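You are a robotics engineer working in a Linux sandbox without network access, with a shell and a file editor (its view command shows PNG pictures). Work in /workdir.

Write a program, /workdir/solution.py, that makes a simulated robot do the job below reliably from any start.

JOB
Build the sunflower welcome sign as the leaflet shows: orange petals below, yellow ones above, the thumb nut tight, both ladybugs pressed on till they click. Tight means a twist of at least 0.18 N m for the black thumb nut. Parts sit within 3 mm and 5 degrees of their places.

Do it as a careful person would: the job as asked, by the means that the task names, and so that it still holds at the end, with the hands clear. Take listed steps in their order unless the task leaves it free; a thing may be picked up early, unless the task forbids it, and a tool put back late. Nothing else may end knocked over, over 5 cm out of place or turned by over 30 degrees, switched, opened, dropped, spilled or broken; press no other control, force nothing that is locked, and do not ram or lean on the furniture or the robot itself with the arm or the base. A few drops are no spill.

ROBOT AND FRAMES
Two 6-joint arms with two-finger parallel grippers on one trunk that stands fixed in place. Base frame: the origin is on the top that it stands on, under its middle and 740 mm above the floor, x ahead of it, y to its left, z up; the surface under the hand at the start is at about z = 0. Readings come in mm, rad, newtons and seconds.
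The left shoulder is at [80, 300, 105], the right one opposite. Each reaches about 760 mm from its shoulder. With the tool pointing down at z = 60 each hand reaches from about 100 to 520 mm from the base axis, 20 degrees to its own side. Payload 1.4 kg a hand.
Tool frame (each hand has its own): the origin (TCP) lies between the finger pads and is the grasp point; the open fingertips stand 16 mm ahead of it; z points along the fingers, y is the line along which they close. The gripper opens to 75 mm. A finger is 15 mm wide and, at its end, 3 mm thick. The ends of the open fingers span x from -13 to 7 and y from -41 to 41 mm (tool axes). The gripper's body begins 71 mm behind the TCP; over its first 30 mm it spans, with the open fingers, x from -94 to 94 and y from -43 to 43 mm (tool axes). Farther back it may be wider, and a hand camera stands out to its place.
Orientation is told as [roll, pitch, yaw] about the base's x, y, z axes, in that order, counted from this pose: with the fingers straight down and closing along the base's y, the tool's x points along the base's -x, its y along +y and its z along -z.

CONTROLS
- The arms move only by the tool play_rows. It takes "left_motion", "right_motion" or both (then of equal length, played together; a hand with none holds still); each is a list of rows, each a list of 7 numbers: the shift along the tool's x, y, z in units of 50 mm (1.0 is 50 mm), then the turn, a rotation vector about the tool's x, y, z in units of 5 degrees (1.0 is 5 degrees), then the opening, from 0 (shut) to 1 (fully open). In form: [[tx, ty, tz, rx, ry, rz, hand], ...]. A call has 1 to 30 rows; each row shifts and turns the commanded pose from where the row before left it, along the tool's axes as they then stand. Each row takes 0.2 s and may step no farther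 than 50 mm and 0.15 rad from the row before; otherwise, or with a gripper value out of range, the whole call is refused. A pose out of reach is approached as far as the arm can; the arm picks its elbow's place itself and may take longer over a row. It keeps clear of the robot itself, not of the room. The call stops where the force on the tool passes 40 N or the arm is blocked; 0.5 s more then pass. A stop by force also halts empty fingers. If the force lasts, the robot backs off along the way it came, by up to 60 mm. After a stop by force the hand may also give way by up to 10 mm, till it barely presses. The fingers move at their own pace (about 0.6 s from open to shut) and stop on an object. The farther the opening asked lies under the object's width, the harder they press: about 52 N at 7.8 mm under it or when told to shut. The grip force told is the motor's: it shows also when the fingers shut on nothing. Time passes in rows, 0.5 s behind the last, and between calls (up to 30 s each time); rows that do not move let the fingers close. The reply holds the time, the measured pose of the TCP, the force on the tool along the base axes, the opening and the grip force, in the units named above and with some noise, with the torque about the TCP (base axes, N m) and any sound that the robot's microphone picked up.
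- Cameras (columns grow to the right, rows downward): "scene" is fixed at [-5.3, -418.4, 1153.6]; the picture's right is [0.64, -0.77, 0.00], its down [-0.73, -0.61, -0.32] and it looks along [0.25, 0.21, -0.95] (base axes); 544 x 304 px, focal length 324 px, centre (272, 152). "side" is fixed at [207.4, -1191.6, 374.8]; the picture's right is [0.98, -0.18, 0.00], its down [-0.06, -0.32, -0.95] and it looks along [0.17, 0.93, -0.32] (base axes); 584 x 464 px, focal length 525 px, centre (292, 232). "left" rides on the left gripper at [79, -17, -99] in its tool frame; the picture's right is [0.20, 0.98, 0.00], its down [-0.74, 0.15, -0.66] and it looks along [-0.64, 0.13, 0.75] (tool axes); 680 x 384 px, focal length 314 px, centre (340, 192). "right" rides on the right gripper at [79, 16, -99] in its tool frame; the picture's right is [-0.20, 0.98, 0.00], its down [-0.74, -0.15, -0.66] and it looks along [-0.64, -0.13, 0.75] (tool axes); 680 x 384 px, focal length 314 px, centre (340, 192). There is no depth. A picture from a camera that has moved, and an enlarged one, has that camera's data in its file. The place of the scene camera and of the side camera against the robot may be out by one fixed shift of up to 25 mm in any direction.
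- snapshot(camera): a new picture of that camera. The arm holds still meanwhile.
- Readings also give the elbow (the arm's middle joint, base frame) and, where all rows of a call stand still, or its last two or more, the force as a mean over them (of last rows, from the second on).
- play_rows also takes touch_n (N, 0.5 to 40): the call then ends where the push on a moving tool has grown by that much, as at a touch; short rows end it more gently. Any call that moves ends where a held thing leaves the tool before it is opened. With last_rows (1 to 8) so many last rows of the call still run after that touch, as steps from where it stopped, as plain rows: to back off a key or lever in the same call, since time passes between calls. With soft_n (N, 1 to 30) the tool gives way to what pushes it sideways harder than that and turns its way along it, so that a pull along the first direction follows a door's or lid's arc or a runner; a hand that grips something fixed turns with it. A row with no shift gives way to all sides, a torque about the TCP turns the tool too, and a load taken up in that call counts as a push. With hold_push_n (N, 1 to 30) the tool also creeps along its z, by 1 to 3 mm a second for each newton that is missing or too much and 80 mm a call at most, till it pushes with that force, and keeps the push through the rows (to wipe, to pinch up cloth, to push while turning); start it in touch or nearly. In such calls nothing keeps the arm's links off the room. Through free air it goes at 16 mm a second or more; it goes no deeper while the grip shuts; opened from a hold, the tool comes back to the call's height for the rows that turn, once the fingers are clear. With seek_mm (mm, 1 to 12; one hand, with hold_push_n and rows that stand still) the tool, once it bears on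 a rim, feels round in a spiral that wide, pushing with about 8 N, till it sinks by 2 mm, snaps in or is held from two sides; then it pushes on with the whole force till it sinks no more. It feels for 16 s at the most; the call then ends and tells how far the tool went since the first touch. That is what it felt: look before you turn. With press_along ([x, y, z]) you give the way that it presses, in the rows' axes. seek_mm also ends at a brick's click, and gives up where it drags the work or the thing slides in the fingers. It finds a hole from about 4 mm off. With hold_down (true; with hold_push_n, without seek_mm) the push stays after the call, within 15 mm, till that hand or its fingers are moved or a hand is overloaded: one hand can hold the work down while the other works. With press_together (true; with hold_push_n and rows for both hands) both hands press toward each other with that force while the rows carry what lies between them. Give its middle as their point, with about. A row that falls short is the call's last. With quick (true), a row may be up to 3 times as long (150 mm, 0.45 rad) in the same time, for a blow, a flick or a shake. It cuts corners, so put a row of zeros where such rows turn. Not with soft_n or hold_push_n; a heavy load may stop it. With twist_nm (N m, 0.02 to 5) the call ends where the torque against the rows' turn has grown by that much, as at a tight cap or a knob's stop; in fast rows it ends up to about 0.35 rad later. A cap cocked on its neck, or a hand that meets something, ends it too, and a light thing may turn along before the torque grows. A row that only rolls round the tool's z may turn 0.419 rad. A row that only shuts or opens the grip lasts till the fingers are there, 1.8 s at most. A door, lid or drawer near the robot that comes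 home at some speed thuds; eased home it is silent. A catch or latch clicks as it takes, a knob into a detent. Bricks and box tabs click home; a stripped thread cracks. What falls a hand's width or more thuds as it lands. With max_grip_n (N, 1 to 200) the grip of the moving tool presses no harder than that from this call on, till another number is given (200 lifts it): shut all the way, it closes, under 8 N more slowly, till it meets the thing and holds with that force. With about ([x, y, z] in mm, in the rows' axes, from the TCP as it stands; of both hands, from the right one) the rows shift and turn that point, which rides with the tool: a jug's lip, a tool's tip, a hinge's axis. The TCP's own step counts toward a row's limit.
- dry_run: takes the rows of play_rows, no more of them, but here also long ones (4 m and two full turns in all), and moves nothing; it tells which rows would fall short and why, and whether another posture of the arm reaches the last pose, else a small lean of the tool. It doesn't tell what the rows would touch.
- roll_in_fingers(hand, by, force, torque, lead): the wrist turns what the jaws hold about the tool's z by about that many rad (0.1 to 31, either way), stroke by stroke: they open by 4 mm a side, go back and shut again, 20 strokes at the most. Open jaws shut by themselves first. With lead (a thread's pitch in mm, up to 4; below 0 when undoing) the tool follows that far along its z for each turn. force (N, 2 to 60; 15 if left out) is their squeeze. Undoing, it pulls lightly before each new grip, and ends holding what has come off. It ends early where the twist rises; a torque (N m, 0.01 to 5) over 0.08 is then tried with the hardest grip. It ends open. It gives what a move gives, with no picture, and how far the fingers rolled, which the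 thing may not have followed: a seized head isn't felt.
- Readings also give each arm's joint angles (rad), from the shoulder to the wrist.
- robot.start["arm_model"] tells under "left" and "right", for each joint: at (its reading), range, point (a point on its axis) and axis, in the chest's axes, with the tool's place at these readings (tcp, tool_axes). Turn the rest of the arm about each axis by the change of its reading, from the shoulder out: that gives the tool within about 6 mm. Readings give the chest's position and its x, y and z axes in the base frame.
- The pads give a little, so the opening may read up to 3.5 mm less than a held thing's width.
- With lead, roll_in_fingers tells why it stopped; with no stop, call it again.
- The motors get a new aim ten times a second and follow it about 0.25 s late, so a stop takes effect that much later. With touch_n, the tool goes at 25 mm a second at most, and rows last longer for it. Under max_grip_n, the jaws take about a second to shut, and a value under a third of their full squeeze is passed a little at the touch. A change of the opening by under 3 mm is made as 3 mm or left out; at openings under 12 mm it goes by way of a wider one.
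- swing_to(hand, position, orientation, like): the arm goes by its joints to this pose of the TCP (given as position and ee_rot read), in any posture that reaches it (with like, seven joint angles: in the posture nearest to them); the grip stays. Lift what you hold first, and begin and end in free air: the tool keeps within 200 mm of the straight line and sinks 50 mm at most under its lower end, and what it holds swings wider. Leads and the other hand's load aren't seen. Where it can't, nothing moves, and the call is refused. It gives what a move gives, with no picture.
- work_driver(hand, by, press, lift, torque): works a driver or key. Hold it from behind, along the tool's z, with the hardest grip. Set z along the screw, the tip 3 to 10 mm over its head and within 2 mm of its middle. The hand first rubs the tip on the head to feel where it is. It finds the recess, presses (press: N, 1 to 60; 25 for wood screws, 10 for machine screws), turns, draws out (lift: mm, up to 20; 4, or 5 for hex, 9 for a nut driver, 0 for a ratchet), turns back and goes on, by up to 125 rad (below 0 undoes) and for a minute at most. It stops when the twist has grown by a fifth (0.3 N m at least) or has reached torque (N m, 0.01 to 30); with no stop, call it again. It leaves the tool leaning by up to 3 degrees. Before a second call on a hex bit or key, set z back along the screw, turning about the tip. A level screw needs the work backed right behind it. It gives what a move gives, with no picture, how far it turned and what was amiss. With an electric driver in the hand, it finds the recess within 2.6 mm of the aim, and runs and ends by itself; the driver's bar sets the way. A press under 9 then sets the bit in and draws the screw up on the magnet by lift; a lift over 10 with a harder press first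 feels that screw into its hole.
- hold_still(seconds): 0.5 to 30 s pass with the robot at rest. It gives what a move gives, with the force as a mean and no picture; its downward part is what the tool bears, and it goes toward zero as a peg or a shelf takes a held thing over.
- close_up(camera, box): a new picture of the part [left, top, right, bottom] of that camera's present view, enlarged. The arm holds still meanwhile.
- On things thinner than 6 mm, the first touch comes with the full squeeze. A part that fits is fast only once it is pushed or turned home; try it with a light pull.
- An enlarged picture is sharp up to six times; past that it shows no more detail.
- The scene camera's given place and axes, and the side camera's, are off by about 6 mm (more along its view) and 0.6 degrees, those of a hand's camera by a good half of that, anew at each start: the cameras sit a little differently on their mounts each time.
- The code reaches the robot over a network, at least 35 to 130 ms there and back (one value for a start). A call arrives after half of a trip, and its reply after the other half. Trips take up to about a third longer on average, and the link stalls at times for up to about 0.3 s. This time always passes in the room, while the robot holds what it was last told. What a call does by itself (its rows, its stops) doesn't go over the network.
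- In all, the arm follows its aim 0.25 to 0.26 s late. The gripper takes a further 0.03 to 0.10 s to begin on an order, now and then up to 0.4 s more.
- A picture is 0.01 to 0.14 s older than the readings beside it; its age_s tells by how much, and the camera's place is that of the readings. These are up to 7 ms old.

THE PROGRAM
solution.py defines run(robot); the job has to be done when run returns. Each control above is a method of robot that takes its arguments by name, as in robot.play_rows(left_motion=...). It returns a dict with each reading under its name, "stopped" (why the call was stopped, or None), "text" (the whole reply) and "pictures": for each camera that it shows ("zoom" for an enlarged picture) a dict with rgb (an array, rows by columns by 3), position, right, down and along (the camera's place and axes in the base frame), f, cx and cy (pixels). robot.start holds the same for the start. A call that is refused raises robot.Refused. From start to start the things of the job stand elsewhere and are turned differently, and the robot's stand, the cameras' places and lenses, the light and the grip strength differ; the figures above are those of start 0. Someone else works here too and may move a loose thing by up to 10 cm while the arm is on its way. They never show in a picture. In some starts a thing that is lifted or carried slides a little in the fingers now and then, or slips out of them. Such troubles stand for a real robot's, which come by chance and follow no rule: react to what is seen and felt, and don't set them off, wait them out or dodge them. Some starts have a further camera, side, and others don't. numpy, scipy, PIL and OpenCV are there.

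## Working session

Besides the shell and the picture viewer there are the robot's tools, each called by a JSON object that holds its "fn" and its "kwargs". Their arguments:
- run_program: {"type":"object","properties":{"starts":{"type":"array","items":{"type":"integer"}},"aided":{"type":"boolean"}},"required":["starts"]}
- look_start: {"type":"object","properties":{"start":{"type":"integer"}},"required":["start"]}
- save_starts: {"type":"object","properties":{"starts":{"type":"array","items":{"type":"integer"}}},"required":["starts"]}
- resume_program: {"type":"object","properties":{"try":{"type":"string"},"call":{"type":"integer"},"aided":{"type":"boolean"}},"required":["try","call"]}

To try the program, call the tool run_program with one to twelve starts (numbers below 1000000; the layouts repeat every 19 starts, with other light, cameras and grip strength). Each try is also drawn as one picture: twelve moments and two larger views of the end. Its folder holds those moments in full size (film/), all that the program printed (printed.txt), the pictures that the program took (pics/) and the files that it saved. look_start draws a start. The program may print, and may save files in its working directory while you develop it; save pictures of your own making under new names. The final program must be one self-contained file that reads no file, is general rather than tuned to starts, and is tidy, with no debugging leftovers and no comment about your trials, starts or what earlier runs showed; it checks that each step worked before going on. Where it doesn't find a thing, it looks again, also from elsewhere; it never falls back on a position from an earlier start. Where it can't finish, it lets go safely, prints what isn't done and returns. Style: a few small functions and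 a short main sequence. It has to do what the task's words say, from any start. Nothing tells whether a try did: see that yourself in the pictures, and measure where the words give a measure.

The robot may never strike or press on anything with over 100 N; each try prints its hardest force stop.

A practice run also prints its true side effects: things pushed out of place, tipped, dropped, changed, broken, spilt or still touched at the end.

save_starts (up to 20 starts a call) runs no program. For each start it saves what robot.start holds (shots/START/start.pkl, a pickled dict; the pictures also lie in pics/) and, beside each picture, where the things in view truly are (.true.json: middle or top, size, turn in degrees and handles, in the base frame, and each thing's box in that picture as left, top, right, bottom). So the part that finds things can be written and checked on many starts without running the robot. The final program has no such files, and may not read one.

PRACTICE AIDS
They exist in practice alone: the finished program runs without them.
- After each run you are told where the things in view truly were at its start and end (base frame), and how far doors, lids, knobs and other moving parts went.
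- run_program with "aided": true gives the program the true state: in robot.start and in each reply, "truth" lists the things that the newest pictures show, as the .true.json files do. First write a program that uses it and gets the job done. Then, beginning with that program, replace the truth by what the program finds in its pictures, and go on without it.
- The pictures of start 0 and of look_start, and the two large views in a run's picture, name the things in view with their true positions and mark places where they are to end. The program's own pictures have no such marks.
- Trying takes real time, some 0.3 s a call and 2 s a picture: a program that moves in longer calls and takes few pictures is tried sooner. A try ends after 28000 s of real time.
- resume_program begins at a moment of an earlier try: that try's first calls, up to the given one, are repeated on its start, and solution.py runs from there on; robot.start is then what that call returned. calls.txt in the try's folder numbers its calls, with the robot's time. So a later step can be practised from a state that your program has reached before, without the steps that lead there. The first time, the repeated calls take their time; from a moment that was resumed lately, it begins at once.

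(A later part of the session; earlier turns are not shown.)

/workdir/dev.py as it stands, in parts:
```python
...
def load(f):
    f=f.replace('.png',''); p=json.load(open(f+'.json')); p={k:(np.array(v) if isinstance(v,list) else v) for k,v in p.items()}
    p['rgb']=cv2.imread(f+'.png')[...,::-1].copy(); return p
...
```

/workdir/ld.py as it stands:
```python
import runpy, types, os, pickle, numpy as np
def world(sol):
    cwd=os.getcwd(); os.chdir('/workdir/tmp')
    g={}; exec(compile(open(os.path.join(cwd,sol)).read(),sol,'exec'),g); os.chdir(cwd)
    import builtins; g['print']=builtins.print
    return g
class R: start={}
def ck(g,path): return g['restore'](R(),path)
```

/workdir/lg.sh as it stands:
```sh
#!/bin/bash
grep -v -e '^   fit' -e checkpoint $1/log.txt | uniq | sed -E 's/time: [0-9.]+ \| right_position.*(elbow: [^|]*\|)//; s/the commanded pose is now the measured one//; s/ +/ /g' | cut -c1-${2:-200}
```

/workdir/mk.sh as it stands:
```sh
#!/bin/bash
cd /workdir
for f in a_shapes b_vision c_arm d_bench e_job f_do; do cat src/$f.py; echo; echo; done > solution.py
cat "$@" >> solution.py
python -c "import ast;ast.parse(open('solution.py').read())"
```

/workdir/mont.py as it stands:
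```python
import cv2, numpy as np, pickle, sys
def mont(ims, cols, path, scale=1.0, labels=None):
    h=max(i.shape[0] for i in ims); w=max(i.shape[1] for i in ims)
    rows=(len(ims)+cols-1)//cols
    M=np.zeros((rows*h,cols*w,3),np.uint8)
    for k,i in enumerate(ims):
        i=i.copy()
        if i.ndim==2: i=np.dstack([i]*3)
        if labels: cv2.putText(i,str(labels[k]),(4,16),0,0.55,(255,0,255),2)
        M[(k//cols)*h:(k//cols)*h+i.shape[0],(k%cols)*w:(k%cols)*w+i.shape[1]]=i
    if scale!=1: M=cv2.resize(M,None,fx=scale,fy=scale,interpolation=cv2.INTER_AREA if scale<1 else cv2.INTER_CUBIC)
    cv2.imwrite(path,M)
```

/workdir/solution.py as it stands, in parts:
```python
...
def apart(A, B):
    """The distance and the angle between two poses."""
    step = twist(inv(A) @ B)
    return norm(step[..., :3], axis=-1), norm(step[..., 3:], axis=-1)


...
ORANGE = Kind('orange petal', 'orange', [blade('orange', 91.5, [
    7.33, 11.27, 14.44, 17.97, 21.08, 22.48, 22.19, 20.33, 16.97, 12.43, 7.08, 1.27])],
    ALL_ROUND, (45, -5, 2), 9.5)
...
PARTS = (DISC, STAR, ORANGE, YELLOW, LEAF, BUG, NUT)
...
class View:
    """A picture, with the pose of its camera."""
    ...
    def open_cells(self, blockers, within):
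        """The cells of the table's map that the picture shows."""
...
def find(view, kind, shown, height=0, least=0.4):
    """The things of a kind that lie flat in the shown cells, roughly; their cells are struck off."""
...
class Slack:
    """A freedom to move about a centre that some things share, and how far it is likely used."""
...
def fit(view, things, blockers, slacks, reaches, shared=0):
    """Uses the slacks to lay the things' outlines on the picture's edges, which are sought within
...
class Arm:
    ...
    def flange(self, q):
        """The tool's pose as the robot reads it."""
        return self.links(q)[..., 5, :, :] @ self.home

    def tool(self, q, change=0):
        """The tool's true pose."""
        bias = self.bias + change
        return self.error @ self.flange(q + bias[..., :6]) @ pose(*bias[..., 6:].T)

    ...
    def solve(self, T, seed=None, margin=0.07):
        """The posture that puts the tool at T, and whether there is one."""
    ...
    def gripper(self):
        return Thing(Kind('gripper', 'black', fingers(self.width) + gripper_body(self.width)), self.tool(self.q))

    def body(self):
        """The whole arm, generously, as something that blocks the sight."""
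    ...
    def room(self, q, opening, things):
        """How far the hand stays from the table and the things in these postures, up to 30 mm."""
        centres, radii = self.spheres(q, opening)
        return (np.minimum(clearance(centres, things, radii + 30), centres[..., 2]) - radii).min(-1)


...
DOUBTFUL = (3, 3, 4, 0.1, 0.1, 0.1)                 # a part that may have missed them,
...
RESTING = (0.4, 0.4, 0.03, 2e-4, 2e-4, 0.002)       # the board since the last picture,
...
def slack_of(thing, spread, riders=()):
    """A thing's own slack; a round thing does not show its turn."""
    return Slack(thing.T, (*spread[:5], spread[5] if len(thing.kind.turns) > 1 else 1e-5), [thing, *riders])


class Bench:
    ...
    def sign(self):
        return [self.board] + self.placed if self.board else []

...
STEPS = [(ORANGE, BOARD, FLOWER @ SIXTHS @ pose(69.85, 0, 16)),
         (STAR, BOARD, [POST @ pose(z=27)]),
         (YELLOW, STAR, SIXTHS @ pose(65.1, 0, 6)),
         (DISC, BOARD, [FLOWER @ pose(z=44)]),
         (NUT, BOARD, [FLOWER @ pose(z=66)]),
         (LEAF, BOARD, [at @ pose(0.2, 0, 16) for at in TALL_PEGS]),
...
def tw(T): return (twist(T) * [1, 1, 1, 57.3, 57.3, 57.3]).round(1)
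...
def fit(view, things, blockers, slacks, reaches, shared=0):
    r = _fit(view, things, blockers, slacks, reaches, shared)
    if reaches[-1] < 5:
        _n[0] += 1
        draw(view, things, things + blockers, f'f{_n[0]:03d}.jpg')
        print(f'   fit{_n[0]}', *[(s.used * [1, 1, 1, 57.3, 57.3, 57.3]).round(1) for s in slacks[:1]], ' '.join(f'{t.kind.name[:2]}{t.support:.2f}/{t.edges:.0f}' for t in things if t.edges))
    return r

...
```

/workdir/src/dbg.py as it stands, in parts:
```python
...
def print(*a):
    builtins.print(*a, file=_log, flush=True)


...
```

{"fn": "run_program", "kwargs": {"starts": [9]}}

```text
start 9: the program crashed; ended at 8 s after 5 calls; force stops 0; side effects: none; picture: runs/023_start9/film.png
truly, at the start (base frame, mm): blue sign board middle [338.0, -228.0, 39.0], turned -88.0 degrees; orange petal middle [247.0, 323.0, 6.0], turned 71.0 degrees; orange petal middle [265.0, 66.0, 6.0], turned -12.0 degrees; orange petal middle [377.0, 0.0, 6.0], turned -1.0 degrees; orange petal middle [378.0, 89.0, 6.0], turned 0.0 degrees; orange petal middle [580.0, 214.0, 6.0], turned 0.0 degrees; orange petal middle [502.0, -71.0, 6.0], turned -91.0 degrees; star plate middle [411.0, -521.0, 8.0], turned -89.0 degrees; yellow petal middle [151.0, 14.0, 6.0], turned 71.0 degrees; yellow petal middle [121.0, 152.0, 6.0], turned -147.0 degrees; yellow petal middle [237.0, 168.0, 6.0], turned 153.0 degrees; yellow petal middle [376.0, 342.0, 6.0], turned -53.0 degrees; yellow petal middle [465.0, 212.0, 6.0], turned -177.0 degrees; yellow petal middle [501.0, 64.0, 6.0], turned 107.0 degrees; brown seed disc middle [231.0, -485.0, 11.0], turned -91.0 degrees; green wooden leaf middle [79.0, -605.0, 6.0], turned -163.0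 degrees
truly, at the end (base frame, mm): blue sign board middle [338.0, -228.0, 39.0], turned -88.0 degrees; orange petal middle [247.0, 323.0, 6.0], turned 71.0 degrees; orange petal middle [265.0, 66.0, 6.0], turned -12.0 degrees; orange petal middle [377.0, 0.0, 6.0], turned -1.0 degrees; orange petal middle [378.0, 89.0, 6.0], turned 0.0 degrees; orange petal middle [580.0, 214.0, 6.0], turned 0.0 degrees; orange petal middle [502.0, -71.0, 6.0], turned -91.0 degrees; star plate middle [411.0, -521.0, 8.0], turned -89.0 degrees; yellow petal middle [151.0, 14.0, 6.0], turned 71.0 degrees; yellow petal middle [121.0, 152.0, 6.0], turned -147.0 degrees; yellow petal middle [237.0, 168.0, 6.0], turned 153.0 degrees; yellow petal middle [376.0, 342.0, 6.0], turned -53.0 degrees; yellow petal middle [465.0, 212.0, 6.0], turned -177.0 degrees; yellow petal middle [501.0, 64.0, 6.0], turned 107.0 degrees; brown seed disc middle [231.0, -485.0, 11.0], turned -91.0 degrees; green wooden leaf middle [79.0, -605.0, 6.0], turned -163.0 degrees
Traceback (most recent call last):
  File "solution.py", line 1353, in run
    arm.play(arm.line(arm.command, arm.solve(base @ pose(330, 0, 190) @ DOWN)[0]))
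    ~~~~~~~~^^^^^^^^^^^^^^^^^^^^^^^^^^^^^^^^^^^^^^^^^^^^^^^^^^^^^^^^^^^^^^^^^^^^^^
  File "solution.py", line 647, in play
    raise Setback(reason)
<run_path>.Setback: the arm fell short
```

```bash
cd /workdir && sed -i 's/pose(330, 0, 190)/pose(330, 0, 140)/' src/e_x2.py && ./mk.sh src/dbg.py src/e_x2.py; python - <<'EOF'
import numpy as np
from scipy.optimize import minimize
d=np.load('tmp/sweep.npz'); Q,B,P,F=d['Q'],d['B'],d['P'],d['F']
np.set_printoptions(precision=2,suppress=True,linewidth=200)
# boundary radius per sample
keys=np.unique(P[:,[0,2,3,4]],axis=0); T=[]
for k in keys:
    s=(P[:,[0,2,3,4]]==k).all(1); r=P[s,1]; b=B[s]
    T.append([*k, r[b].max() if b.any() else 0, int(b[0]), Q[s][np.argmax(b)][5],Q[s][np.argmax(b)][2],Q[s][np.argmax(b)][1]])
T=np.array(T)
s=T[:,0]<0.9
for row in T[s][np.argsort(T[s,3])][::2]: print(row)
EOF
```

```text
[  0.26  65.37   0.24  -1.89 120.     0.     1.9    2.47  -0.6 ]
[ -0.23  77.32   0.02  -1.88 120.     0.     1.56   2.46  -0.65]
[  0.55  68.33  -0.07  -1.82 110.     0.     1.48   2.48  -0.6 ]
[  0.06  99.21   0.22  -1.81 120.     0.     1.31   2.47  -0.85]
[  0.52  77.47   0.13  -1.7  110.     0.     1.53   2.45  -0.68]
[ -0.38  74.    -0.46  -1.64 110.     0.     0.78   2.47  -0.31]
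[  0.74  60.23  -0.47  -1.51 110.     0.     0.71   2.48  -0.23]
[  0.39  81.91   0.12  -1.49 120.     0.     1.12   2.46  -0.69]
[  0.01  31.75  -0.24  -1.42 110.     0.     1.19   2.5   -0.3 ]
[  0.19  70.69   0.08  -1.4  120.     0.     1.07   2.49  -0.64]
[ -0.34  58.84  -0.33  -1.4  100.     0.     1.18   2.4   -0.28]
[ -0.17 107.28   0.23  -1.34 100.     0.     1.31   2.34  -0.71]
[ -0.35  61.85  -0.48  -1.32 110.     0.     0.62   2.43  -0.16]
[  0.83  91.97   0.25  -1.28 120.     0.     0.89   2.46  -0.78]
[  0.15  49.56   0.25  -1.14 120.     0.     1.14   2.55  -0.65]
[  0.89  34.56   0.11  -1.1  120.     0.     0.82   2.61  -0.6 ]
[  0.84  62.72  -0.05  -1.08 110.     0.     0.79   2.46  -0.5 ]
[ 0.31 11.98 -0.43 -1.08  0.    0.    0.77  1.87  0.47]
[  0.71  88.84  -0.1   -1.04 100.     0.     0.69   2.37  -0.5 ]
[  0.31  66.05  -0.    -0.95 100.     0.     0.71   2.47  -0.56]
[ -0.41  20.82  -0.08  -0.94 100.     0.     0.73   2.6   -0.41]
[ 0.85 95.26 -0.03 -0.91 90.    0.    0.67  2.37 -0.58]
[ 0.13 91.39 -0.13 -0.86 90.    0.    0.54  2.37 -0.49]
[ -0.37  47.16   0.19  -0.75 110.     0.     0.52   2.6   -0.71]
[  0.08 101.27  -0.09  -0.75  90.     0.     0.57   2.32  -0.5 ]
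[ 0.28 42.68  0.07 -0.68 90.    0.    0.48  2.6  -0.65]
[-0.42 86.82 -0.31 -0.64  0.    0.    0.6   1.56  0.42]
[ -0.42  14.49   0.19  -0.63 100.     0.     0.6    2.71  -0.7 ]
[ -0.16  46.12   0.18  -0.59 100.     0.     0.55   2.59  -0.71]
[ 0.3  77.57 -0.34 -0.56  0.    0.    0.53  1.55  0.46]
[  0.1  105.45   0.03  -0.51   0.     0.     0.49   1.78   0.12]
[-0.02 66.78 -0.06 -0.48  0.    0.    0.45  1.82  0.23]
[  0.38  20.59   0.01  -0.45 100.     0.     0.36   2.61  -0.47]
[  0.19 103.12   0.13  -0.43   0.     0.     0.43   1.87   0.03]
[  0.47  36.43   0.27  -0.39 120.     0.     0.42   2.63  -0.71]
[ 0.63 98.77  0.09 -0.35  0.    0.    0.35  1.84  0.08]
[ 0.42 69.8  -0.1  -0.33  0.    0.    0.3   1.78  0.26]
[ -0.18  58.22   0.22  -0.29 110.     0.     0.23   2.55  -0.71]
[ 0.64 70.33  0.01 -0.26  0.    0.    0.26  1.87  0.16]
[  0.9   26.06  -0.15  -0.23 100.     0.     0.18   2.52  -0.28]
[  0.77  30.94   0.13  -0.13 150.     0.     0.15   2.51  -0.39]
[  0.13  36.41  -0.23  -0.06 110.     0.     0.08   2.41  -0.16]
[ -0.23  62.5   -0.07  -0.01 120.     0.     0.05   2.38  -0.33]
[  0.08  65.03  -0.05  -0.   120.     0.     0.04   2.37  -0.35]
[ -0.03  92.51  -0.01   0.04 100.     0.     0.01   2.34  -0.5 ]
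[  0.58  36.07  -0.19   0.13 130.     0.    -0.04   2.37  -0.13]
[  0.64 106.79   0.06   0.17 100.     0.    -0.07   2.31  -0.58]
[  0.8   29.37  -0.22   0.3  140.     0.    -0.14   2.34  -0.05]
[ -0.23  55.68   0.29   0.36 180.     0.    -0.31   2.44  -0.44]
[ 0.47 94.08 -0.14  0.38 90.    0.   -0.24  2.32 -0.42]
[ -0.18  20.31   0.18   0.41 180.     0.    -0.33   2.49  -0.29]
[  0.48  19.21   0.01   0.44 160.     0.    -0.31   2.44  -0.19]
[  0.87  53.12   0.19   0.5  170.     0.    -0.34   2.43  -0.41]
[  0.8   12.09   0.26   0.54 180.     0.    -0.37   2.59  -0.38]
[ -0.08  66.03   0.14   0.58 150.     0.    -0.39   2.41  -0.46]
[ -0.23  47.62  -0.16   0.63 130.     0.    -0.36   2.38  -0.21]
[  0.78  13.39  -0.35   0.66 130.     0.    -0.32   2.38   0.05]
[  0.77  13.4   -0.16   0.7  120.     0.    -0.5    2.5   -0.19]
[  0.32 107.47   0.     0.74   0.     0.    -0.6    1.77   0.12]
[  0.08  10.71   0.02   0.84 130.     0.    -0.58   2.59  -0.36]
[ -0.29  45.29  -0.21   0.95 110.     0.    -0.5    2.46  -0.29]
[  0.72  17.16  -0.     0.96 130.     0.    -0.68   2.57  -0.37]
[ -0.37  19.3    0.27   0.96 110.     0.    -0.91   2.7   -0.71]
[ 0.42 27.93 -0.47  1.02 90.    0.   -0.8   2.43 -0.04]
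[ -0.34 106.29  -0.07   1.04 100.     0.    -0.72   2.3   -0.51]
[  0.58  21.59  -0.     1.05 120.     0.    -0.74   2.59  -0.44]
[  0.47  58.08  -0.24   1.09 100.     0.    -0.54   2.46  -0.36]
[  0.28  21.7   -0.08   1.14 110.     0.    -0.72   2.6   -0.43]
[ -0.41  92.08  -0.31   1.14 100.     0.    -0.53   2.34  -0.34]
[  0.09  31.52   0.01   1.16 120.     0.    -0.84   2.57  -0.48]
[ -0.45  77.35   0.24   1.24 120.     0.    -1.15   2.44  -0.65]
[-0.34 16.91 -0.43  1.27 90.    0.   -1.    2.5  -0.1 ]
[  0.14 109.9   -0.29   1.33 100.     0.    -0.64   2.31  -0.42]
[ -0.02  87.16   0.06   1.38 120.     0.    -0.98   2.41  -0.62]
[ -0.06 109.17   0.08   1.4  110.     0.    -1.09   2.32  -0.63]
[ -0.22  48.67  -0.23   1.42 110.     0.    -1.11   2.45  -0.34]
[ -0.25  31.6   -0.19   1.45 110.     0.    -1.12   2.53  -0.36]
[  0.75  91.91  -0.35   1.57 110.     0.    -0.77   2.4   -0.41]
[  0.68 100.58   0.19   1.6  120.     0.    -1.09   2.43  -0.78]
[  0.85  66.35   0.09   1.69 120.     0.    -1.4    2.48  -0.63]
[ -0.    13.51   0.12   1.71 120.     0.    -1.23   2.75  -0.71]
[ -0.48  73.92  -0.31   1.73 100.     0.    -1.41   2.38  -0.38]
[  0.15  44.74  -0.35   1.75 100.     0.    -1.43   2.47  -0.31]
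[  0.56  11.67  -0.11   1.79 150.     0.    -1.33   2.63  -0.4 ]
[  0.25 104.49   0.15   1.82 120.     0.    -1.31   2.41  -0.78]
[  0.77  97.6    0.22   1.86 110.     0.    -1.75   2.36  -0.66]
[ -0.39  72.21   0.     1.9  130.     0.    -1.51   2.47  -0.61]
```

{"fn": "run_program", "kwargs": {"starts": [9]}}

```text
start 9: the program ran to its end; ended at 58 s after 28 calls; force stops 0; side effects: none; picture: runs/024_start9/film.png
truly, at the start (base frame, mm): blue sign board middle [338.0, -228.0, 39.0], turned -88.0 degrees; orange petal middle [247.0, 323.0, 6.0], turned 71.0 degrees; orange petal middle [265.0, 66.0, 6.0], turned -12.0 degrees; orange petal middle [377.0, 0.0, 6.0], turned -1.0 degrees; orange petal middle [378.0, 89.0, 6.0], turned 0.0 degrees; orange petal middle [580.0, 214.0, 6.0], turned 0.0 degrees; orange petal middle [502.0, -71.0, 6.0], turned -91.0 degrees; star plate middle [411.0, -521.0, 8.0], turned -89.0 degrees; yellow petal middle [151.0, 14.0, 6.0], turned 71.0 degrees; yellow petal middle [121.0, 152.0, 6.0], turned -147.0 degrees; yellow petal middle [237.0, 168.0, 6.0], turned 153.0 degrees; yellow petal middle [376.0, 342.0, 6.0], turned -53.0 degrees; yellow petal middle [465.0, 212.0, 6.0], turned -177.0 degrees; yellow petal middle [501.0, 64.0, 6.0], turned 107.0 degrees; brown seed disc middle [231.0, -485.0, 11.0], turned -91.0 degrees; green wooden leaf middle [79.0, -605.0, 6.0], turned -163.0 degrees
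truly, at the end (base frame, mm): blue sign board middle [338.0, -228.0, 39.0], turned -88.0 degrees; orange petal middle [247.0, 323.0, 6.0], turned 71.0 degrees; orange petal middle [265.0, 66.0, 6.0], turned -12.0 degrees; orange petal middle [377.0, 0.0, 6.0], turned -1.0 degrees; orange petal middle [378.0, 89.0, 6.0], turned 0.0 degrees; orange petal middle [580.0, 214.0, 6.0], turned 0.0 degrees; orange petal middle [502.0, -71.0, 6.0], turned -91.0 degrees; star plate middle [411.0, -521.0, 8.0], turned -89.0 degrees; yellow petal middle [151.0, 14.0, 6.0], turned 71.0 degrees; yellow petal middle [121.0, 152.0, 6.0], turned -147.0 degrees; yellow petal middle [237.0, 168.0, 6.0], turned 153.0 degrees; yellow petal middle [376.0, 342.0, 6.0], turned -53.0 degrees; yellow petal middle [465.0, 212.0, 6.0], turned -177.0 degrees; yellow petal middle [501.0, 64.0, 6.0], turned 107.0 degrees; brown seed disc middle [231.0, -485.0, 11.0], turned -91.0 degrees; green wooden leaf middle [79.0, -605.0, 6.0], turned -163.0 degrees
```

```bash
cd /workdir && ./lg.sh runs/024_start9 260
```

```text
-- 300 0 True [ 1.15 0.28 1.49 1.37 1.57 -0. ]
plain dq [ 7. -21. 5. 4. -11. 12.] dT [-2.7 -4.3 5. ] F [0.0, -0.5, 0.2] 10.0
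 dith dq [ 3. 6. 7. -1. -2. -1.] dT [-1.2 -1.2 -3.1] F [0.6, 0.7, 0.4] 14.0
plain dq [ 3. 21. 8. -1. -2. -1.] dT [-1.1 -1.2 -7.7] F [0.3, -1.9, -0.7] 15.9
 dith dq [ 0. 2. 1. 1. -2. -2.] dT [-0.4 -0.3 -0.8] F [-0.7, 0.7, -0.7] 19.9
-- 400 0.1 True [ 1.15 0.62 0.98 1.44 1.57 -0. ]
plain dq [ -4. -19. 6. -6. 1. -6.] dT [-0.2 2. 5.7] F [-0.2, 1.3, 0.0] 23.0
 dith dq [-1. -2. -2. 3. -3. -1.] dT [-0.3 -0.2 1.1] F [-1.1, 0.9, -0.5] 27.0
plain dq [-1. 27. -2. 2. -3. -1.] dT [ 0.5 -0.1 -9.8] F [1.0, -3.1, 1.2] 28.9
 dith dq [ 1. 6. 6. -1. 0. 1.] dT [-0.8 -0.3 -3.7] F [-0.3, 1.0, -0.9] 32.9
-- 470 0.3 True [ 1.15 0.75 0.76 1.33 1.57 -0. ]
plain dq [ -1. -29. 7. 8. 5. 1.] dT [-4. 1.1 10.8] F [-1.6, 2.4, -1.2] 35.5
 dith dq [ -0. 2. -10. 9. -0. -0.] dT [-0.5 0. 1.6] F [-0.7, 2.0, -0.5] 39.5
plain dq [ 0. 37. -9. 8. 0. 0.] dT [ 0.2 -0.1 -14.4] F [0.5, 0.3, -0.5] 41.4
 dith dq [-1. 12. 3. 2. 0. 0.] dT [-0.7 0.3 -6.3] F [-0.6, 0.8, -1.2] 45.3
-- 500 0.3 False [ 1.15 0.92 0.47 1.44 1.57 -0. ]
-- 520 0.3 False [ 1.15 0.96 0.43 1.42 1.57 -0. ]
-- 520 0.5 True [ 1.15 0.75 0.81 1.08 1.57 -0. ]
plain dq [ -2. -14. -13. 16. 3. 1.] dT [-1.9 1.6 9.9] F [-0.5, -1.2, 0.5] 47.9
 dith dq [-1. 12. 8. -0. -0. -0.] dT [-1.1 0.7 -8.2] F [-0.9, 2.0, -1.0] 51.8
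plain dq [-1. 25. 4. 2. -0. -1.] dT [ -0.7 0.5 -14. ] F [2.2, -4.6, 0.0] 53.9
 dith dq [ -1. 1. -25. 13. 0. -3.] dT [1.2 0.9 6.4] F [-0.2, -0.4, 0.8] 57.8
-- 570 0.5 False [ 1.15 0.98 0.43 1.22 1.57 -0. ]
-- 600 0.68 False [ 1.15 1.04 0.35 1.07 1.57 -0. ]
-- 640 0.68 False [ 1.15 1.03 0.43 0.98 1.57 -0. ]
-- 680 0.9 False [ 1.15 1.08 0.43 0.72 1.57 -0. ]
```

```bash
cd /workdir && python -c "
import json
t=json.load(open('shots/9/pics/000_scene.true.json'))
seen=set()
for x in (t if isinstance(t,list) else t['things']):
    if x['name'] not in seen: print({k:v for k,v in x.items() if k!='box'}); seen.add(x['name'])
"; cat > sits.py <<'EOF'
from ld import *
import glob, json, cv2
def cases(g, runs):
    for run in runs:
        pics={f:json.load(open(f)) for f in glob.glob(run+'/pics/*.json') if f.endswith(('right.json','left.json'))}
        n=0
        for f in sorted(glob.glob(run+'/ck*.pkl'),key=lambda s:int(s.split('ck')[1][:-4]))[:30]:
            b=ck(g,f)
            if len(b.placed)>n:
                n=len(b.placed)
                for arm in b.arms:
                    cam=(arm.flange(arm.q)@arm.mount)[:3,3]
                    for pf,p in pics.items():
                        if np.linalg.norm(cam-p['position'])<0.3 and pf.endswith(arm.side+'.json') and np.linalg.norm(cam-b.placed[-1].T[:3,3])<220:
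                            p=dict(p,rgb=cv2.imread(pf[:-4]+'png')[...,::-1].copy())
                            yield run,b,arm,p
                            break
EOF
cat > t10.py <<'EOF'
from sits import *
g=world('runs/021_start9/solution.py'); g['fit']=g['_fit']
globals().update({k:v for k,v in g.items() if not k.startswith('__')})
res=[]
for run,b,arm,p in cases(g,['runs/021_start%d'%s for s in (6,7,9,12,3,1)]):
    part=b.placed[-1]
    if part.kind is not ORANGE: continue
    off=min(STEPS[0][2],key=lambda o:apart(b.board.T@o,part.T)[0]); row=[]
    T0=[t.T for t in b.sign()]
    for gam in (1,1.5,2.2):
        for t,T in zip(b.sign(),T0): t.T=T
        view=View(p,arm.tool(arm.q)@arm.sight.T,arm.cast); view.rgb=np.float32(255*(view.rgb/255)**gam*1.0*(1.6**(gam-1)))
        gr=arm.gripper()
        slacks=[Slack(gr.T,(3,3,3,.01,.01,.01),[view,gr]),slack_of(b.board,RESTING,b.placed)]+[slack_of(t,DOUBTFUL) for t in b.placed]
        fit(view,b.sign(),[gr]+b.fixed,slacks,(4,2,2))
        e=tw(inv(b.board.T@off)@part.T); row.append(e[:3])
    res.append([r[2] for r in row]); print(run[-7:],arm.side,round(np.arccos(-gr.T[2,2]),2),*row)
print(np.mean(res,0),np.std(res,0))
EOF
OMP_NUM_THREADS=1 python t10.py
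```

```text
{'name': 'blue sign board', 'centre': [338.0, -228.0, 39.0], 'size': [360.0, 235.0, 78.0], 'yaw': -88.0, 'tilt': 0, 'foot_top_z': [0.0, 78.0]}
{'name': 'orange petal', 'centre': [247.0, 323.0, 6.0], 'size': [92.0, 45.0, 11.0], 'yaw': 71.0, 'tilt': 0, 'foot_top_z': [0.0, 11.0]}
{'name': 'star plate', 'centre': [411.0, -521.0, 8.0], 'size': [128.0, 140.0, 17.0], 'yaw': -89.0, 'tilt': 0, 'foot_top_z': [0.0, 17.0]}
{'name': 'yellow petal', 'centre': [151.0, 14.0, 6.0], 'size': [82.0, 45.0, 11.0], 'yaw': 71.0, 'tilt': 0, 'foot_top_z': [0.0, 11.0]}
{'name': 'brown seed disc', 'centre': [231.0, -485.0, 11.0], 'size': [112.0, 112.0, 22.0], 'yaw': -91.0, 'tilt': 0, 'foot_top_z': [0.0, 22.0]}
{'name': 'green wooden leaf', 'centre': [79.0, -605.0, 6.0], 'size': [88.0, 47.0, 11.0], 'yaw': -163.0, 'tilt': 0, 'foot_top_z': [0.0, 11.0]}
_start6 right 0.0 [-0.7  0.5  1.6] [-0.4  0.4  1. ] [-0.1  0.3  0.4]
_start6 right 0.02 [-0.   0.2  0.8] [0.3 0.1 0.3] [ 0.7  0.1 -0.5]
_start6 right 0.01 [-0.2 -0.2  1.9] [ 0.1 -0.4  1.2] [ 0.3 -0.4  0.7]
_start6 right 0.39 [-0.4  0.3  0.8] [0.2 0.2 0.2] [ 0.9  0.2 -0.4]
_start7 right 0.01 [0.4 0.4 1.1] [0.1 0.4 0.4] [-0.2  0.5 -0.3]
_start7 right 0.2 [-0.9 -0.2  0.8] [-0.4 -0.2  0.1] [ 0.  -0.3 -0.5]
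_start7 right 0.21 [-0.8 -0.2  0.9] [-0.4 -0.3  0.3] [-0.1 -0.4 -0.2]
_start7 left 0.14 [ 1.7 -0.4  1.3] [ 1.3 -0.4  0.6] [ 0.8 -0.5 -0.1]
_start7 right 0.4 [-0.4 -0.3  0.9] [-0.1 -0.4  0.6] [ 0.3 -0.4  0.2]
_start7 right 0.15 [1.1 0.1 1.1] [0.9 0.1 0.3] [ 0.8  0.2 -0.4]
_start9 right 0.01 [ 0.4 -0.5  1. ] [ 0.1 -0.4  0.4] [-0.1 -0.4 -0.2]
_start9 right 0.19 [-0.9 -0.1  1.2] [-0.5 -0.1  0.8] [-0.2 -0.2  0.3]
_start9 right 0.15 [-0.2  0.6  1.2] [0.  0.5 0.5] [0.2 0.6 0. ]
_start9 right 0.22 [-0.1 -0.   0.6] [ 0.4 -0.   0.1] [ 0.8 -0.1 -0.5]
_start9 right 0.01 [-0.4  0.   1.6] [-0.1 -0.1  1. ] [ 0.1 -0.2  0.6]
start12 right 0.03 [-1.2  0.7  2. ] [-0.6  0.5  0.9] [-0.2  0.4 -0.1]
start12 right 0.02 [ 1.1 -0.5  1.9] [ 0.5 -0.5  0.8] [-0.1 -0.4 -0.4]
start12 left 0.38 [0.8 0.5 0.6] [0.2 0.4 0.1] [-0.4  0.3 -0.4]
start12 right 0.01 [-0.6  0.3  2.4] [-0.2  0.2  1.6] [0.2 0.2 0.7]
start12 right 0.03 [-0.8  0.5  2.2] [-0.3  0.4  1.1] [ 0.2  0.3 -0.1]
_start3 right 0.01 [0.7 0.2 1.3] [0.4 0.4 0.4] [-0.1  0.5 -0.5]
_start3 left 0.4 [-0.  -0.7  0.6] [-0.1 -0.7  0.6] [ 0.6 -0.7  0. ]
_start3 left 0.43 [-0.  -0.3  0.5] [ 0.4 -0.3  0.2] [ 0.8 -0.2 -0.2]
_start3 left 0.21 [-0.6 -0.5  0.6] [-0.3 -0.4  0.1] [-0.  -0.4 -0.3]
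_start1 right 0.01 [-0.6  0.1  1.8] [-0.3  0.   1. ] [ 0.1 -0.   0.3]
_start1 right 0.01 [-1.   0.3  1.5] [-0.6  0.2  0.5] [-0.2  0.1 -0.3]
_start1 right 0.02 [-0.4  0.5  1.9] [-0.   0.4  1.2] [0.2 0.3 0.6]
_start1 right 0.02 [-0.5  0.   1.5] [-0.1 -0.1  0.6] [ 0.2 -0.2 -0.2]
_start1 left 0.49 [1.7 0.3 0.5] [1.2 0.3 0.2] [ 0.7  0.3 -0.1]
[ 1.24  0.59 -0.07] [0.54 0.39 0.37]
```

```bash
cd /workdir && python - <<'EOF'
import numpy as np
d=np.load('tmp/sweep.npz'); Q,B,P,F=d['Q'],d['B'],d['P'],d['F']
np.set_printoptions(precision=2,suppress=True,linewidth=200)
keys=np.unique(P[:,[0,2,3,4]],axis=0)
for k in keys:
    s=(P[:,[0,2,3,4]]==k).all(1); r=P[s,1]; b=B[s]
    if b.any() and r[b].max()>=150: print(k, ''.join('X' if x else '.' for x in b), r[0], r[b].max())
EOF
python - <<'EOF'
from ld import *
g=world('runs/021_start6/solution.py'); globals().update({k:v for k,v in g.items() if not k.startswith('__')})
import glob
for s in (6,12,7):
  f=sorted(glob.glob(f'runs/021_start{s}/ck*.pkl'),key=lambda s:int(s.split('ck')[1][:-4]))[-1]
  b=ck(g,f)
  for a in b.arms:
    for q in a.refused:
        T=a.flange(q); v=T[:2,3]-a.pivots[0,:2]
        print(s,a.side,q.round(2),tw(T)[:3],'r',norm(v).round(),'b',np.arctan2(v[1],v[0]).round(2),'z-axis',T[:3,2].round(2),'cam',(T@a.mount)[:3,3].round(),'room',a.room(q,50,b.fixed[:1]).round())
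EOF
```

```text
[-0.23 55.68  0.29  0.36] .........XXXXXXXXXX 270.0 180.0
[-0.18 20.31  0.18  0.41] .........XXXXXXXXXX 270.0 180.0
[-0.08 66.03  0.14  0.58] ............XXXXXXX 270.0 150.0
[ 0.03 31.4   0.25  0.45] .........XXXXXXXXXX 270.0 180.0
[ 0.48 19.21  0.01  0.44] ...........XXXXXXXX 270.0 160.0
[ 0.56 11.67 -0.11  1.79] ............XXXXXXX 270.0 150.0
[ 0.68 48.78  0.13  0.4 ] ...........XXXXXXXX 270.0 160.0
[ 0.77 30.94  0.13 -0.13] ............XXXXXXX 270.0 150.0
[ 0.8  12.09  0.26  0.54] .........XXXXXXXXXX 270.0 180.0
[ 0.87 53.12  0.19  0.5 ] ..........XXXXXXXXX 270.0 170.0
[ 0.9  25.11  0.11  0.31] ..........XXXXXXXXX 270.0 170.0
[ 0.92 16.25  0.17  1.79] ...........XXXXXXXX 270.0 160.0
[ 1.08 38.04 -0.11  1.83] ............XXXXXXX 270.0 150.0
[ 1.13 34.37 -0.26  1.74] ...........XXXXXXXX 270.0 160.0
[ 1.15 39.5   0.12  0.1 ] ..........XXXXXXXXX 270.0 170.0
[ 1.18 50.1  -0.14  1.61] ............XXXXXXX 270.0 150.0
[ 1.19 37.12  0.    1.15] ............XXXXXXX 270.0 150.0
[ 1.22 37.88 -0.32  0.94] ...XXXXXXXXXXXXXXXX 270.0 240.0
[ 1.25 15.17  0.16  1.19] ..........XXXXXXXXX 270.0 170.0
[ 1.32 42.97 -0.08  1.09] XXXXXXXXXXXXXXXXXXX 270.0 270.0
[ 1.41 85.49 -0.36  1.23] XX...............XX 270.0 270.0
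[ 1.43 13.96 -0.08 -0.15] XXXX..........XXXXX 270.0 270.0
[ 1.45 58.98  0.06  1.4 ] X...........XXXXXXX 270.0 270.0
[ 1.45 97.35 -0.39  1.11] XXXXXXXXXXXXXXXXXXX 270.0 270.0
[  1.46 100.19   0.07   0.67] XXXXXXXXXXXXXXXXXXX 270.0 270.0
[ 1.47 66.59  0.22  1.61] ............XXXXXXX 270.0 150.0
[  1.48 106.6    0.29  -1.74] XXXXXXXXXXXXXXXXX 270.0 270.0
[ 1.49 44.94  0.1  -1.65] XXXXXXXXX...XXXXXXX 270.0 270.0
[ 1.51 18.37 -0.25  0.83] XXXXXXXXXXXXXXXXXXX 270.0 270.0
[ 1.52 49.35  0.1   0.54] XXXXXXXXXXXXXXXXXXX 270.0 270.0
[ 1.53 50.16 -0.26  1.32] XXXXXXXXXXXXXXXXXXX 270.0 270.0
[ 1.55 27.02 -0.01 -1.75] XXXXXXXXXXXXXXXXXXX 270.0 270.0
[ 1.55 46.77 -0.3  -1.48] XXXXXXXXXXXXXXXXXXX 270.0 270.0
[ 1.56 83.21  0.16  1.5 ] XXXXXXXXXXXXXXXXXXX 270.0 270.0
[  1.57 100.44  -0.07  -1.67] XXXXXXXX.........XX 270.0 270.0
[ 1.57 49.04 -0.1  -1.21] XXXXXXXXXXXXXXXXXXX 270.0 270.0
[ 1.58 98.54  0.3   1.72] XXXXXXXXXXXXXXXXXXX 270.0 270.0
[ 1.6  39.97 -0.13  0.48] XXXXXXXXXXXXXXXXXXX 270.0 270.0
6 right [0.6  0.1  2.11 1.01 1.56 0.05] [ 234.5 -173.6   33.9] r 216.0 b 0.63 z-axis [-0.08 -0.03 -1.  ] cam [ 169. -197.  136.] room 20.0
6 right [ 0.62 -0.27  2.4   0.74  1.58  0.07] [ 230.2 -175.8   37. ] r 211.0 b 0.63 z-axis [ 0.22  0.15 -0.96] cam [ 138. -215.  109.] room 16.0
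12 right [ 0.37 -0.    2.24  1.04  1.56 -0.1 ] [ 222.9 -240.1   31.7] r 174.0 b 0.35 z-axis [-0.13 -0.04 -0.99] cam [ 159. -258.  140.] room 15.0
12 right [ 0.34 -0.16  2.35  0.94  1.54 -0.13] [ 221.9 -243.7   31.4] r 171.0 b 0.33 z-axis [ 0.01  0.03 -1.  ] cam [ 144. -270.  129.] room 6.0
7 right [ 1.21 -0.24  2.51  0.98  1.64 -0.53] [ 133.4 -200.8   16.1] r 123.0 b 0.93 z-axis [ 0.03 -0.13 -0.99] cam [ 127. -267.  125.] room 1.0
7 right [ 1.27 -0.09  2.45  1.02  1.69 -0.46] [ 132.9 -199.2   15.9] r 124.0 b 0.94 z-axis [ 0.05 -0.26 -0.97] cam [ 125. -251.  132.] room 1.0
7 right [ 1.31  0.04  2.39  1.06  1.73 -0.41] [ 132.5 -197.8   15.5] r 125.0 b 0.95 z-axis [ 0.06 -0.37 -0.93] cam [ 122. -236.  137.] room 1.0
7 right [ 1.15 -0.35  2.55  0.92  1.57 -0.69] [ 140.2 -190.    16.1] r 136.0 b 0.94 z-axis [ 0.01  0.02 -1.  ] cam [ 144. -272.  114.] room 2.0
7 right [ 0.98 -0.54  2.63  0.9   1.42 -0.85] [ 141.4 -192.8   17.3] r 135.0 b 0.92 z-axis [-0.04  0.21 -0.98] cam [ 150. -292.   97.] room 1.0
7 left [ 1.53  0.62  1.44  0.63  1.59 -1.46] [ 125.6 -216.3   39.4] r 521.0 b -1.44 z-axis [ 0.03 -0.43 -0.9 ] cam [ 198. -147.  119.] room -7.0
7 left [1.43 0.49 1.73 0.21 1.61 0.09] [ 130.4 -195.6   29.1] r 501.0 b -1.43 z-axis [ 0.13 -0.65 -0.75] cam [ 87. -78.  52.] room 5.0
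```

```bash
cd /workdir && grep -B2 "petal is not where" runs/021_start{6,12,1}/log.txt | grep fit | cut -c1-150 | head -24
```

```text
runs/021_start6/log.txt-   fit39 [ 1.3  0.3  0.4 -0.   0.1 -0. ] bo1.00/212 ye0.96/235
runs/021_start6/log.txt-   fit42 [-0.2 -0.4  0.2  0.1  0.   0. ] bo0.97/889 or1.00/63 or0.99/293 or0.80/30 or0.96/147 or0.54/300 or0.97/250 ye1.00/207
runs/021_start6/log.txt-   fit43 [ 0.4 -0.4  0.1  0.   0.  -0. ] bo0.98/188 ye0.93/237
runs/021_start6/log.txt-   fit46 [ 0.2 -0.4  0.1  0.   0.1 -0. ] bo0.96/187 ye0.95/237
runs/021_start6/log.txt-   fit49 [ 0.3  0.1  0.  -0.   0.   0. ] bo0.98/196 ye0.85/233
runs/021_start6/log.txt-   fit52 [ 0.  0.  0. -0.  0.  0.] bo0.98/166 ye0.95/238
runs/021_start6/log.txt-   fit55 [ 0.  -0.2 -0.   0.   0.   0. ] bo0.98/190 ye0.94/235
runs/021_start12/log.txt-   fit26 [-0.8  0.3 -0.9 -0.  -0.2  0. ] or0.47/344 ye0.57/196
runs/021_start12/log.txt-   fit68 [ 0.2 -0.1  0.2  0.1 -0.1  0. ] bo0.93/584 or0.32/19 or1.00/125 or0.92/22 or0.65/12 or0.78/94 or0.99/351 le1.00/193 
runs/021_start12/log.txt-   fit81 [-0.1  0.2  0.4 -0.1 -0.  -0.1] bo1.00/268 or0.85/347 le0.93/380
runs/021_start12/log.txt-   fit82 [ 0.   0.   0.2 -0.1  0.  -0.1] bo1.00/303 or0.86/334 le0.90/385 th0.19/140
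runs/021_start12/log.txt-   fit83 [ 0.2 -0.1  0.4 -0.  -0.  -0. ] bo1.00/275 or0.74/348 le0.93/362
runs/021_start12/log.txt-   fit84 [ 0.  -0.1  0.3 -0.1 -0.  -0.1] bo1.00/303 or0.92/334 le0.93/389 th0.19/134
runs/021_start12/log.txt-   fit85 [-0.1  0.1  0.3 -0.  -0.  -0. ] bo1.00/270 or0.86/342 le0.94/369
runs/021_start1/log.txt-   fit33 [-5.4  4.9 -4.6 -0.5 -0.8  0.2] bo0.89/373 or0.00/4 or0.70/25 or0.74/16 or0.84/60 or0.69/292 ye0.99/217 ye0.90/136 ye
runs/021_start1/log.txt-   fit34 [ 0.6 -0.1  2.5 -0.1  0.4  0. ] or1.00/358 ye0.98/185 ye1.00/424
runs/021_start1/log.txt-   fit41 [ 0.  -0.   0.3  0.   0.  -0. ] or0.98/380 ye0.95/196 ye0.98/205
runs/021_start1/log.txt-   fit62 [-0.2  0.  -0.1 -0.  -0.   0. ] bo0.96/498 or0.97/164 or0.73/356 ye1.00/268 ye0.99/95 ye0.99/123
runs/021_start1/log.txt-   fit63 [ 0.1 -0.2  0.  -0.  -0.   0. ] bo0.98/454 or1.00/141 or0.88/320 ye0.98/285 ye0.96/143
runs/021_start1/log.txt-   fit86 [-0.9  0.5 -1.  -0.2 -0.  -0. ] bo0.96/471 or1.00/155 or0.75/359 ye1.00/187
runs/021_start1/log.txt-   fit87 [ 0.2  0.4  0.2 -0.1 -0.   0. ] bo1.00/226 or0.97/362 ye0.95/240 ye0.95/161
```

```bash
cd /workdir && python -c "
from mont import *
ims=[cv2.imread(f'runs/021_start{s}/f{n:03d}.jpg') for s,n in ((6,39),(6,42),(12,26),(12,81),(1,33),(1,62))]
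mont(ims,2,'tmp/m.png')
"
```

```text
(no output)
```

View /workdir/tmp/m.png

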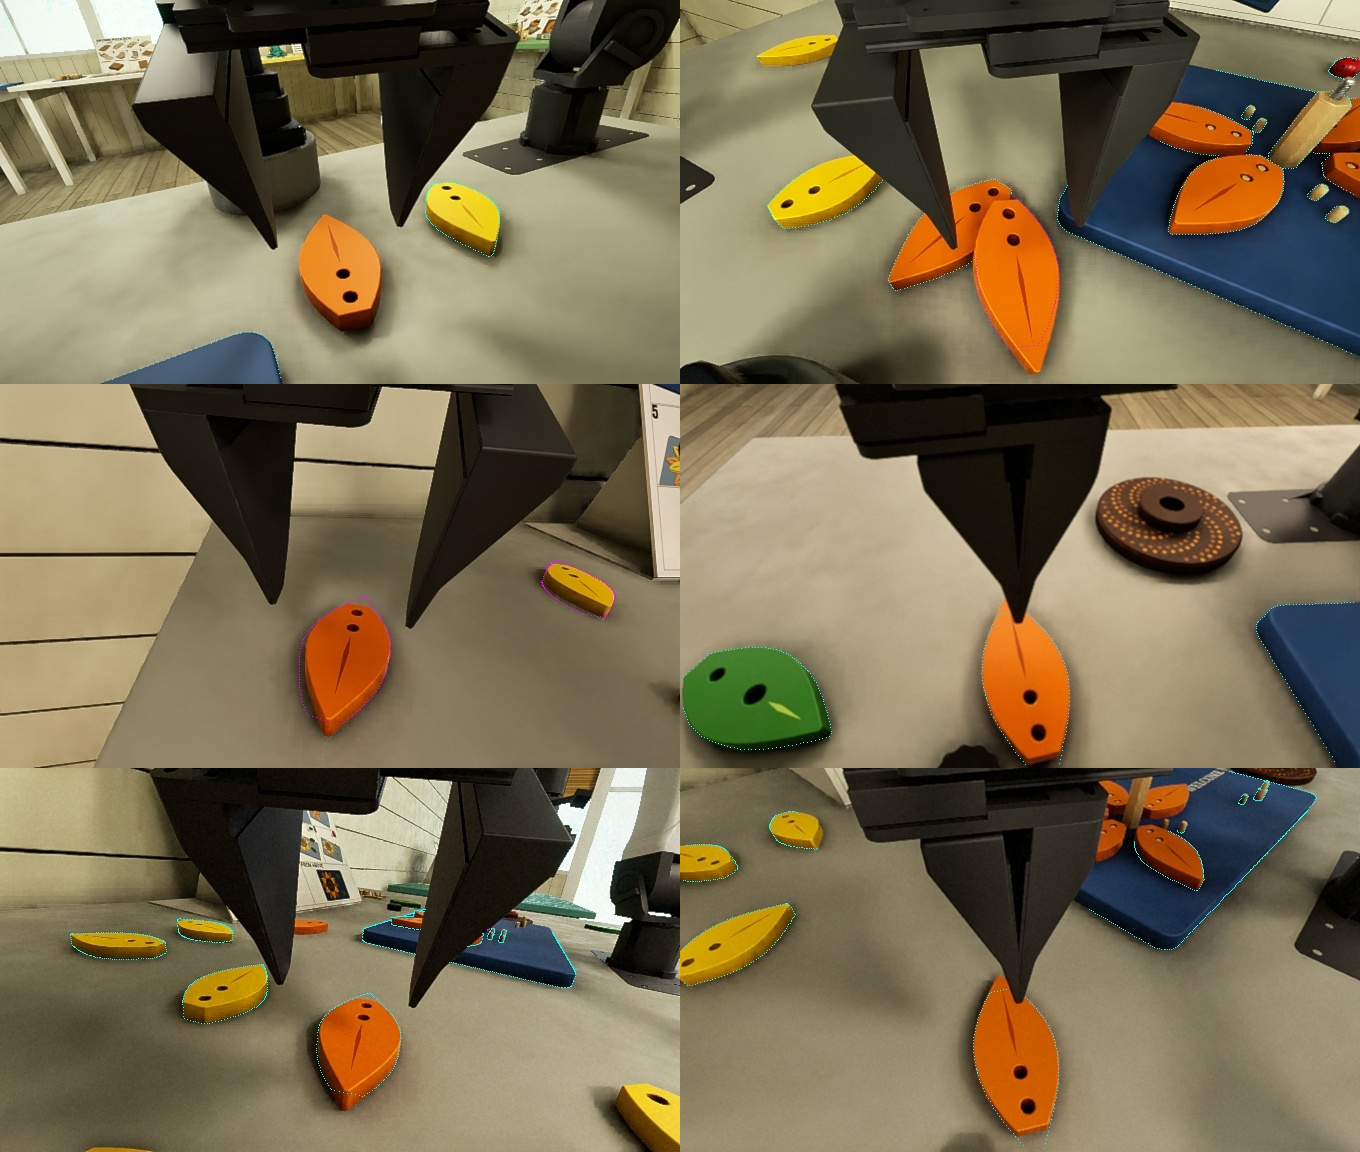

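```bash
cd /workdir && cat > rp.py <<'EOF'
from ld import *
import glob, json, cv2
def firstlooks(g, run, limit=40):
    calls=[l.split() for l in open(run+'/calls.txt')]
    snaps=[int(c[0]) for c in calls if c[3]=='snapshot']
    pics=sorted(f for f in glob.glob(run+'/pics/*.json') if f.endswith(('right.json','left.json')) and '/000_' not in f)
    pics.sort(key=lambda f:int(os.path.basename(f).split('_')[0]))
    cks=sorted(int(s.split('ck')[-1][:-4]) for s in glob.glob(run+'/ck*.pkl'))
    return snaps,pics,cks
if __name__=='__main__':
    s,p,c=firstlooks(None,'runs/021_start6'); print(len(s),len(p)); print(s[:30]); print([os.path.basename(x) for x in p[:40]]); print(c)
EOF
python rp.py; ls runs/021_start6/pics | wc -l; ls runs/021_start6/pics | grep json | tr '\n' ' ' | cut -c1-1500
```

```text
41 41
[3, 4, 18, 21, 24, 27, 31, 34, 37, 40, 57, 65, 67, 72, 77, 86, 88, 93, 98, 107, 109, 111, 118, 123, 131, 140, 147, 155, 157, 159]
['003_right.json', '004_left.json', '020_right.json', '024_right.json', '027_right.json', '031_right.json', '037_left.json', '040_left.json', '044_left.json', '047_left.json', '068_right.json', '079_right.json', '082_right.json', '088_right.json', '095_right.json', '107_right.json', '109_right.json', '115_right.json', '122_right.json', '133_right.json', '135_right.json', '137_right.json', '146_right.json', '151_right.json', '161_right.json', '171_right.json', '179_right.json', '188_right.json', '191_right.json', '193_right.json', '195_right.json', '201_right.json', '206_right.json', '211_right.json', '221_right.json', '231_right.json', '235_right.json', '254_right.json', '273_right.json', '292_right.json']
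[51, 72, 93, 118, 127, 143, 166, 171, 180, 193, 197, 209, 215, 227, 233, 245, 251, 263]
198
000_left.json 000_right.json 000_scene.json 000_side.json 003_right.json 004_left.json 008_zoom.json 009_zoom.json 010_zoom.json 011_zoom.json 012_zoom.json 013_zoom.json 014_zoom.json 015_zoom.json 016_zoom.json 020_right.json 024_right.json 027_right.json 031_right.json 037_left.json 040_left.json 044_left.json 047_left.json 052_zoom.json 053_zoom.json 054_zoom.json 055_zoom.json 056_zoom.json 057_zoom.json 058_zoom.json 059_zoom.json 060_zoom.json 068_right.json 079_right.json 082_right.json 088_right.json 095_right.json 107_right.json 109_right.json 115_right.json 122_right.json 133_right.json 135_right.json 137_right.json 146_right.json 151_right.json 161_right.json 171_right.json 179_right.json 188_right.json 191_right.json 193_right.json 195_right.json 201_right.json 206_right.json 211_right.json 221_right.json 231_right.json 235_right.json 240_zoom.json 241_zoom.json 242_zoom.json 243_zoom.json 244_zoom.json 245_zoom.json 246_zoom.json 247_zoom.json 248_zoom.json 254_right.json 259_zoom.json 260_zoom.json 261_zoom.json 262_zoom.json 263_zoom.json 264_zoom.json 265_zoom.json 266_zoom.json 267_zoom.json 273_right.json 278_zoom.json 279_zoom.json 280_zoom.json 281_zoom.json 282_zoom.json 283_zoom.json 284_zoom.json 285_zoom.json 286_zoom.json 292_right.json 297_zoom.json 298_zoom.json 299_zoom.json 300_zoom.json 301_zoom.json 302_zoom.json 303_zoom.json 304_zoom.json 305_zoom.json 311_right.json 
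```

```bash
cd /workdir && cat > rp.py <<'EOF'
from ld import *
import glob, json, cv2
class Fake:
    def __init__(s,p,side): s.p,s.side=p,side
    def snapshot(s,camera): return {'pictures':{camera:s.p}}
def firstlooks(g, run, limit=40, every=False):
    """(checkpoint, bench, arm) with a fake robot that returns the first hand picture after the checkpoint"""
    calls=[l.split() for l in open(run+'/calls.txt')]
    snaps=[int(c[0]) for c in calls if c[3]=='snapshot']
    pics=[f for f in glob.glob(run+'/pics/*.json') if f.endswith(('right.json','left.json')) and '/000_' not in f]
    pics.sort(key=lambda f:int(os.path.basename(f).split('_')[0]))
    cks=sorted(int(s.split('ck')[-1][:-4]) for s in glob.glob(run+'/ck*.pkl'))
    for c,nxt in list(zip(cks,cks[1:]+[10**6]))[:limit]:
        ks=[k for k,s in enumerate(snaps) if c<s<=nxt]
        if not ks: continue
        b=ck(g,f'{run}/ck{c}.pkl')
        if any(a.held for a in b.arms): continue
        f=pics[ks[0]]; p=json.load(open(f)); p['rgb']=cv2.imread(f[:-4]+'png')[...,::-1].copy()
        arm=b.arms[f.endswith('left.json')]
        arm.robot=Fake(p,arm.side); arm.width=56
        T=g['nominal_camera'](p)@np.linalg.inv(arm.mount); arm.q=arm.solve(T)[0]
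        yield c,b,arm
EOF
cat > t11.py <<'EOF'
from rp import *
g=world('solution.py'); g['fit']=g['_fit']
globals().update({k:v for k,v in g.items() if not k.startswith('__')})
for c,b,arm in firstlooks(g,'runs/021_start6'):
    if c!=166: continue
    view=arm.view(); gr=arm.gripper()
    for px in ((340,110),(350,130),(330,90)):
        print(view.rgb[px[1],px[0]],{k:round(float(v[px[1],px[0]]),2) for k,v in view.unlike.items()})
    print(arm.cast)
    blockers=[gr]+b.fixed+[o.body() for o in b.arms if o is not arm]
    shown=view.open_cells(blockers+b.sign(),560)
    for kind in PARTS:
        print(kind.name,[(tw(t.T)[[0,1,5]],round(t.support,2)) for t in find(view,kind,shown)])
EOF
python t11.py
```

```text
[20.  0.  0.] {'blue': 1.0, 'green': 0.88, 'red': 0.39, 'orange': 0.72, 'yellow': 0.96, 'wood': 0.83, 'brown': 0.16, 'black': 0.87, 'grey': 1.39}
[237. 143.  40.] {'blue': 0.99, 'green': 0.69, 'red': 0.47, 'orange': 0.25, 'yellow': 0.25, 'wood': 0.28, 'brown': 0.64, 'black': 1.62, 'grey': 0.82}
[25.  0.  0.] {'blue': 1.02, 'green': 0.93, 'red': 0.19, 'orange': 0.6, 'yellow': 0.89, 'wood': 0.81, 'brown': 0.23, 'black': 0.97, 'grey': 1.38}
[1.03 1.   0.76]
seed disc []
star plate []
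orange petal []
yellow petal [(array([121.1, 118.1, -20. ]), 0.81)]
leaf []
ladybug []
thumb nut []
```

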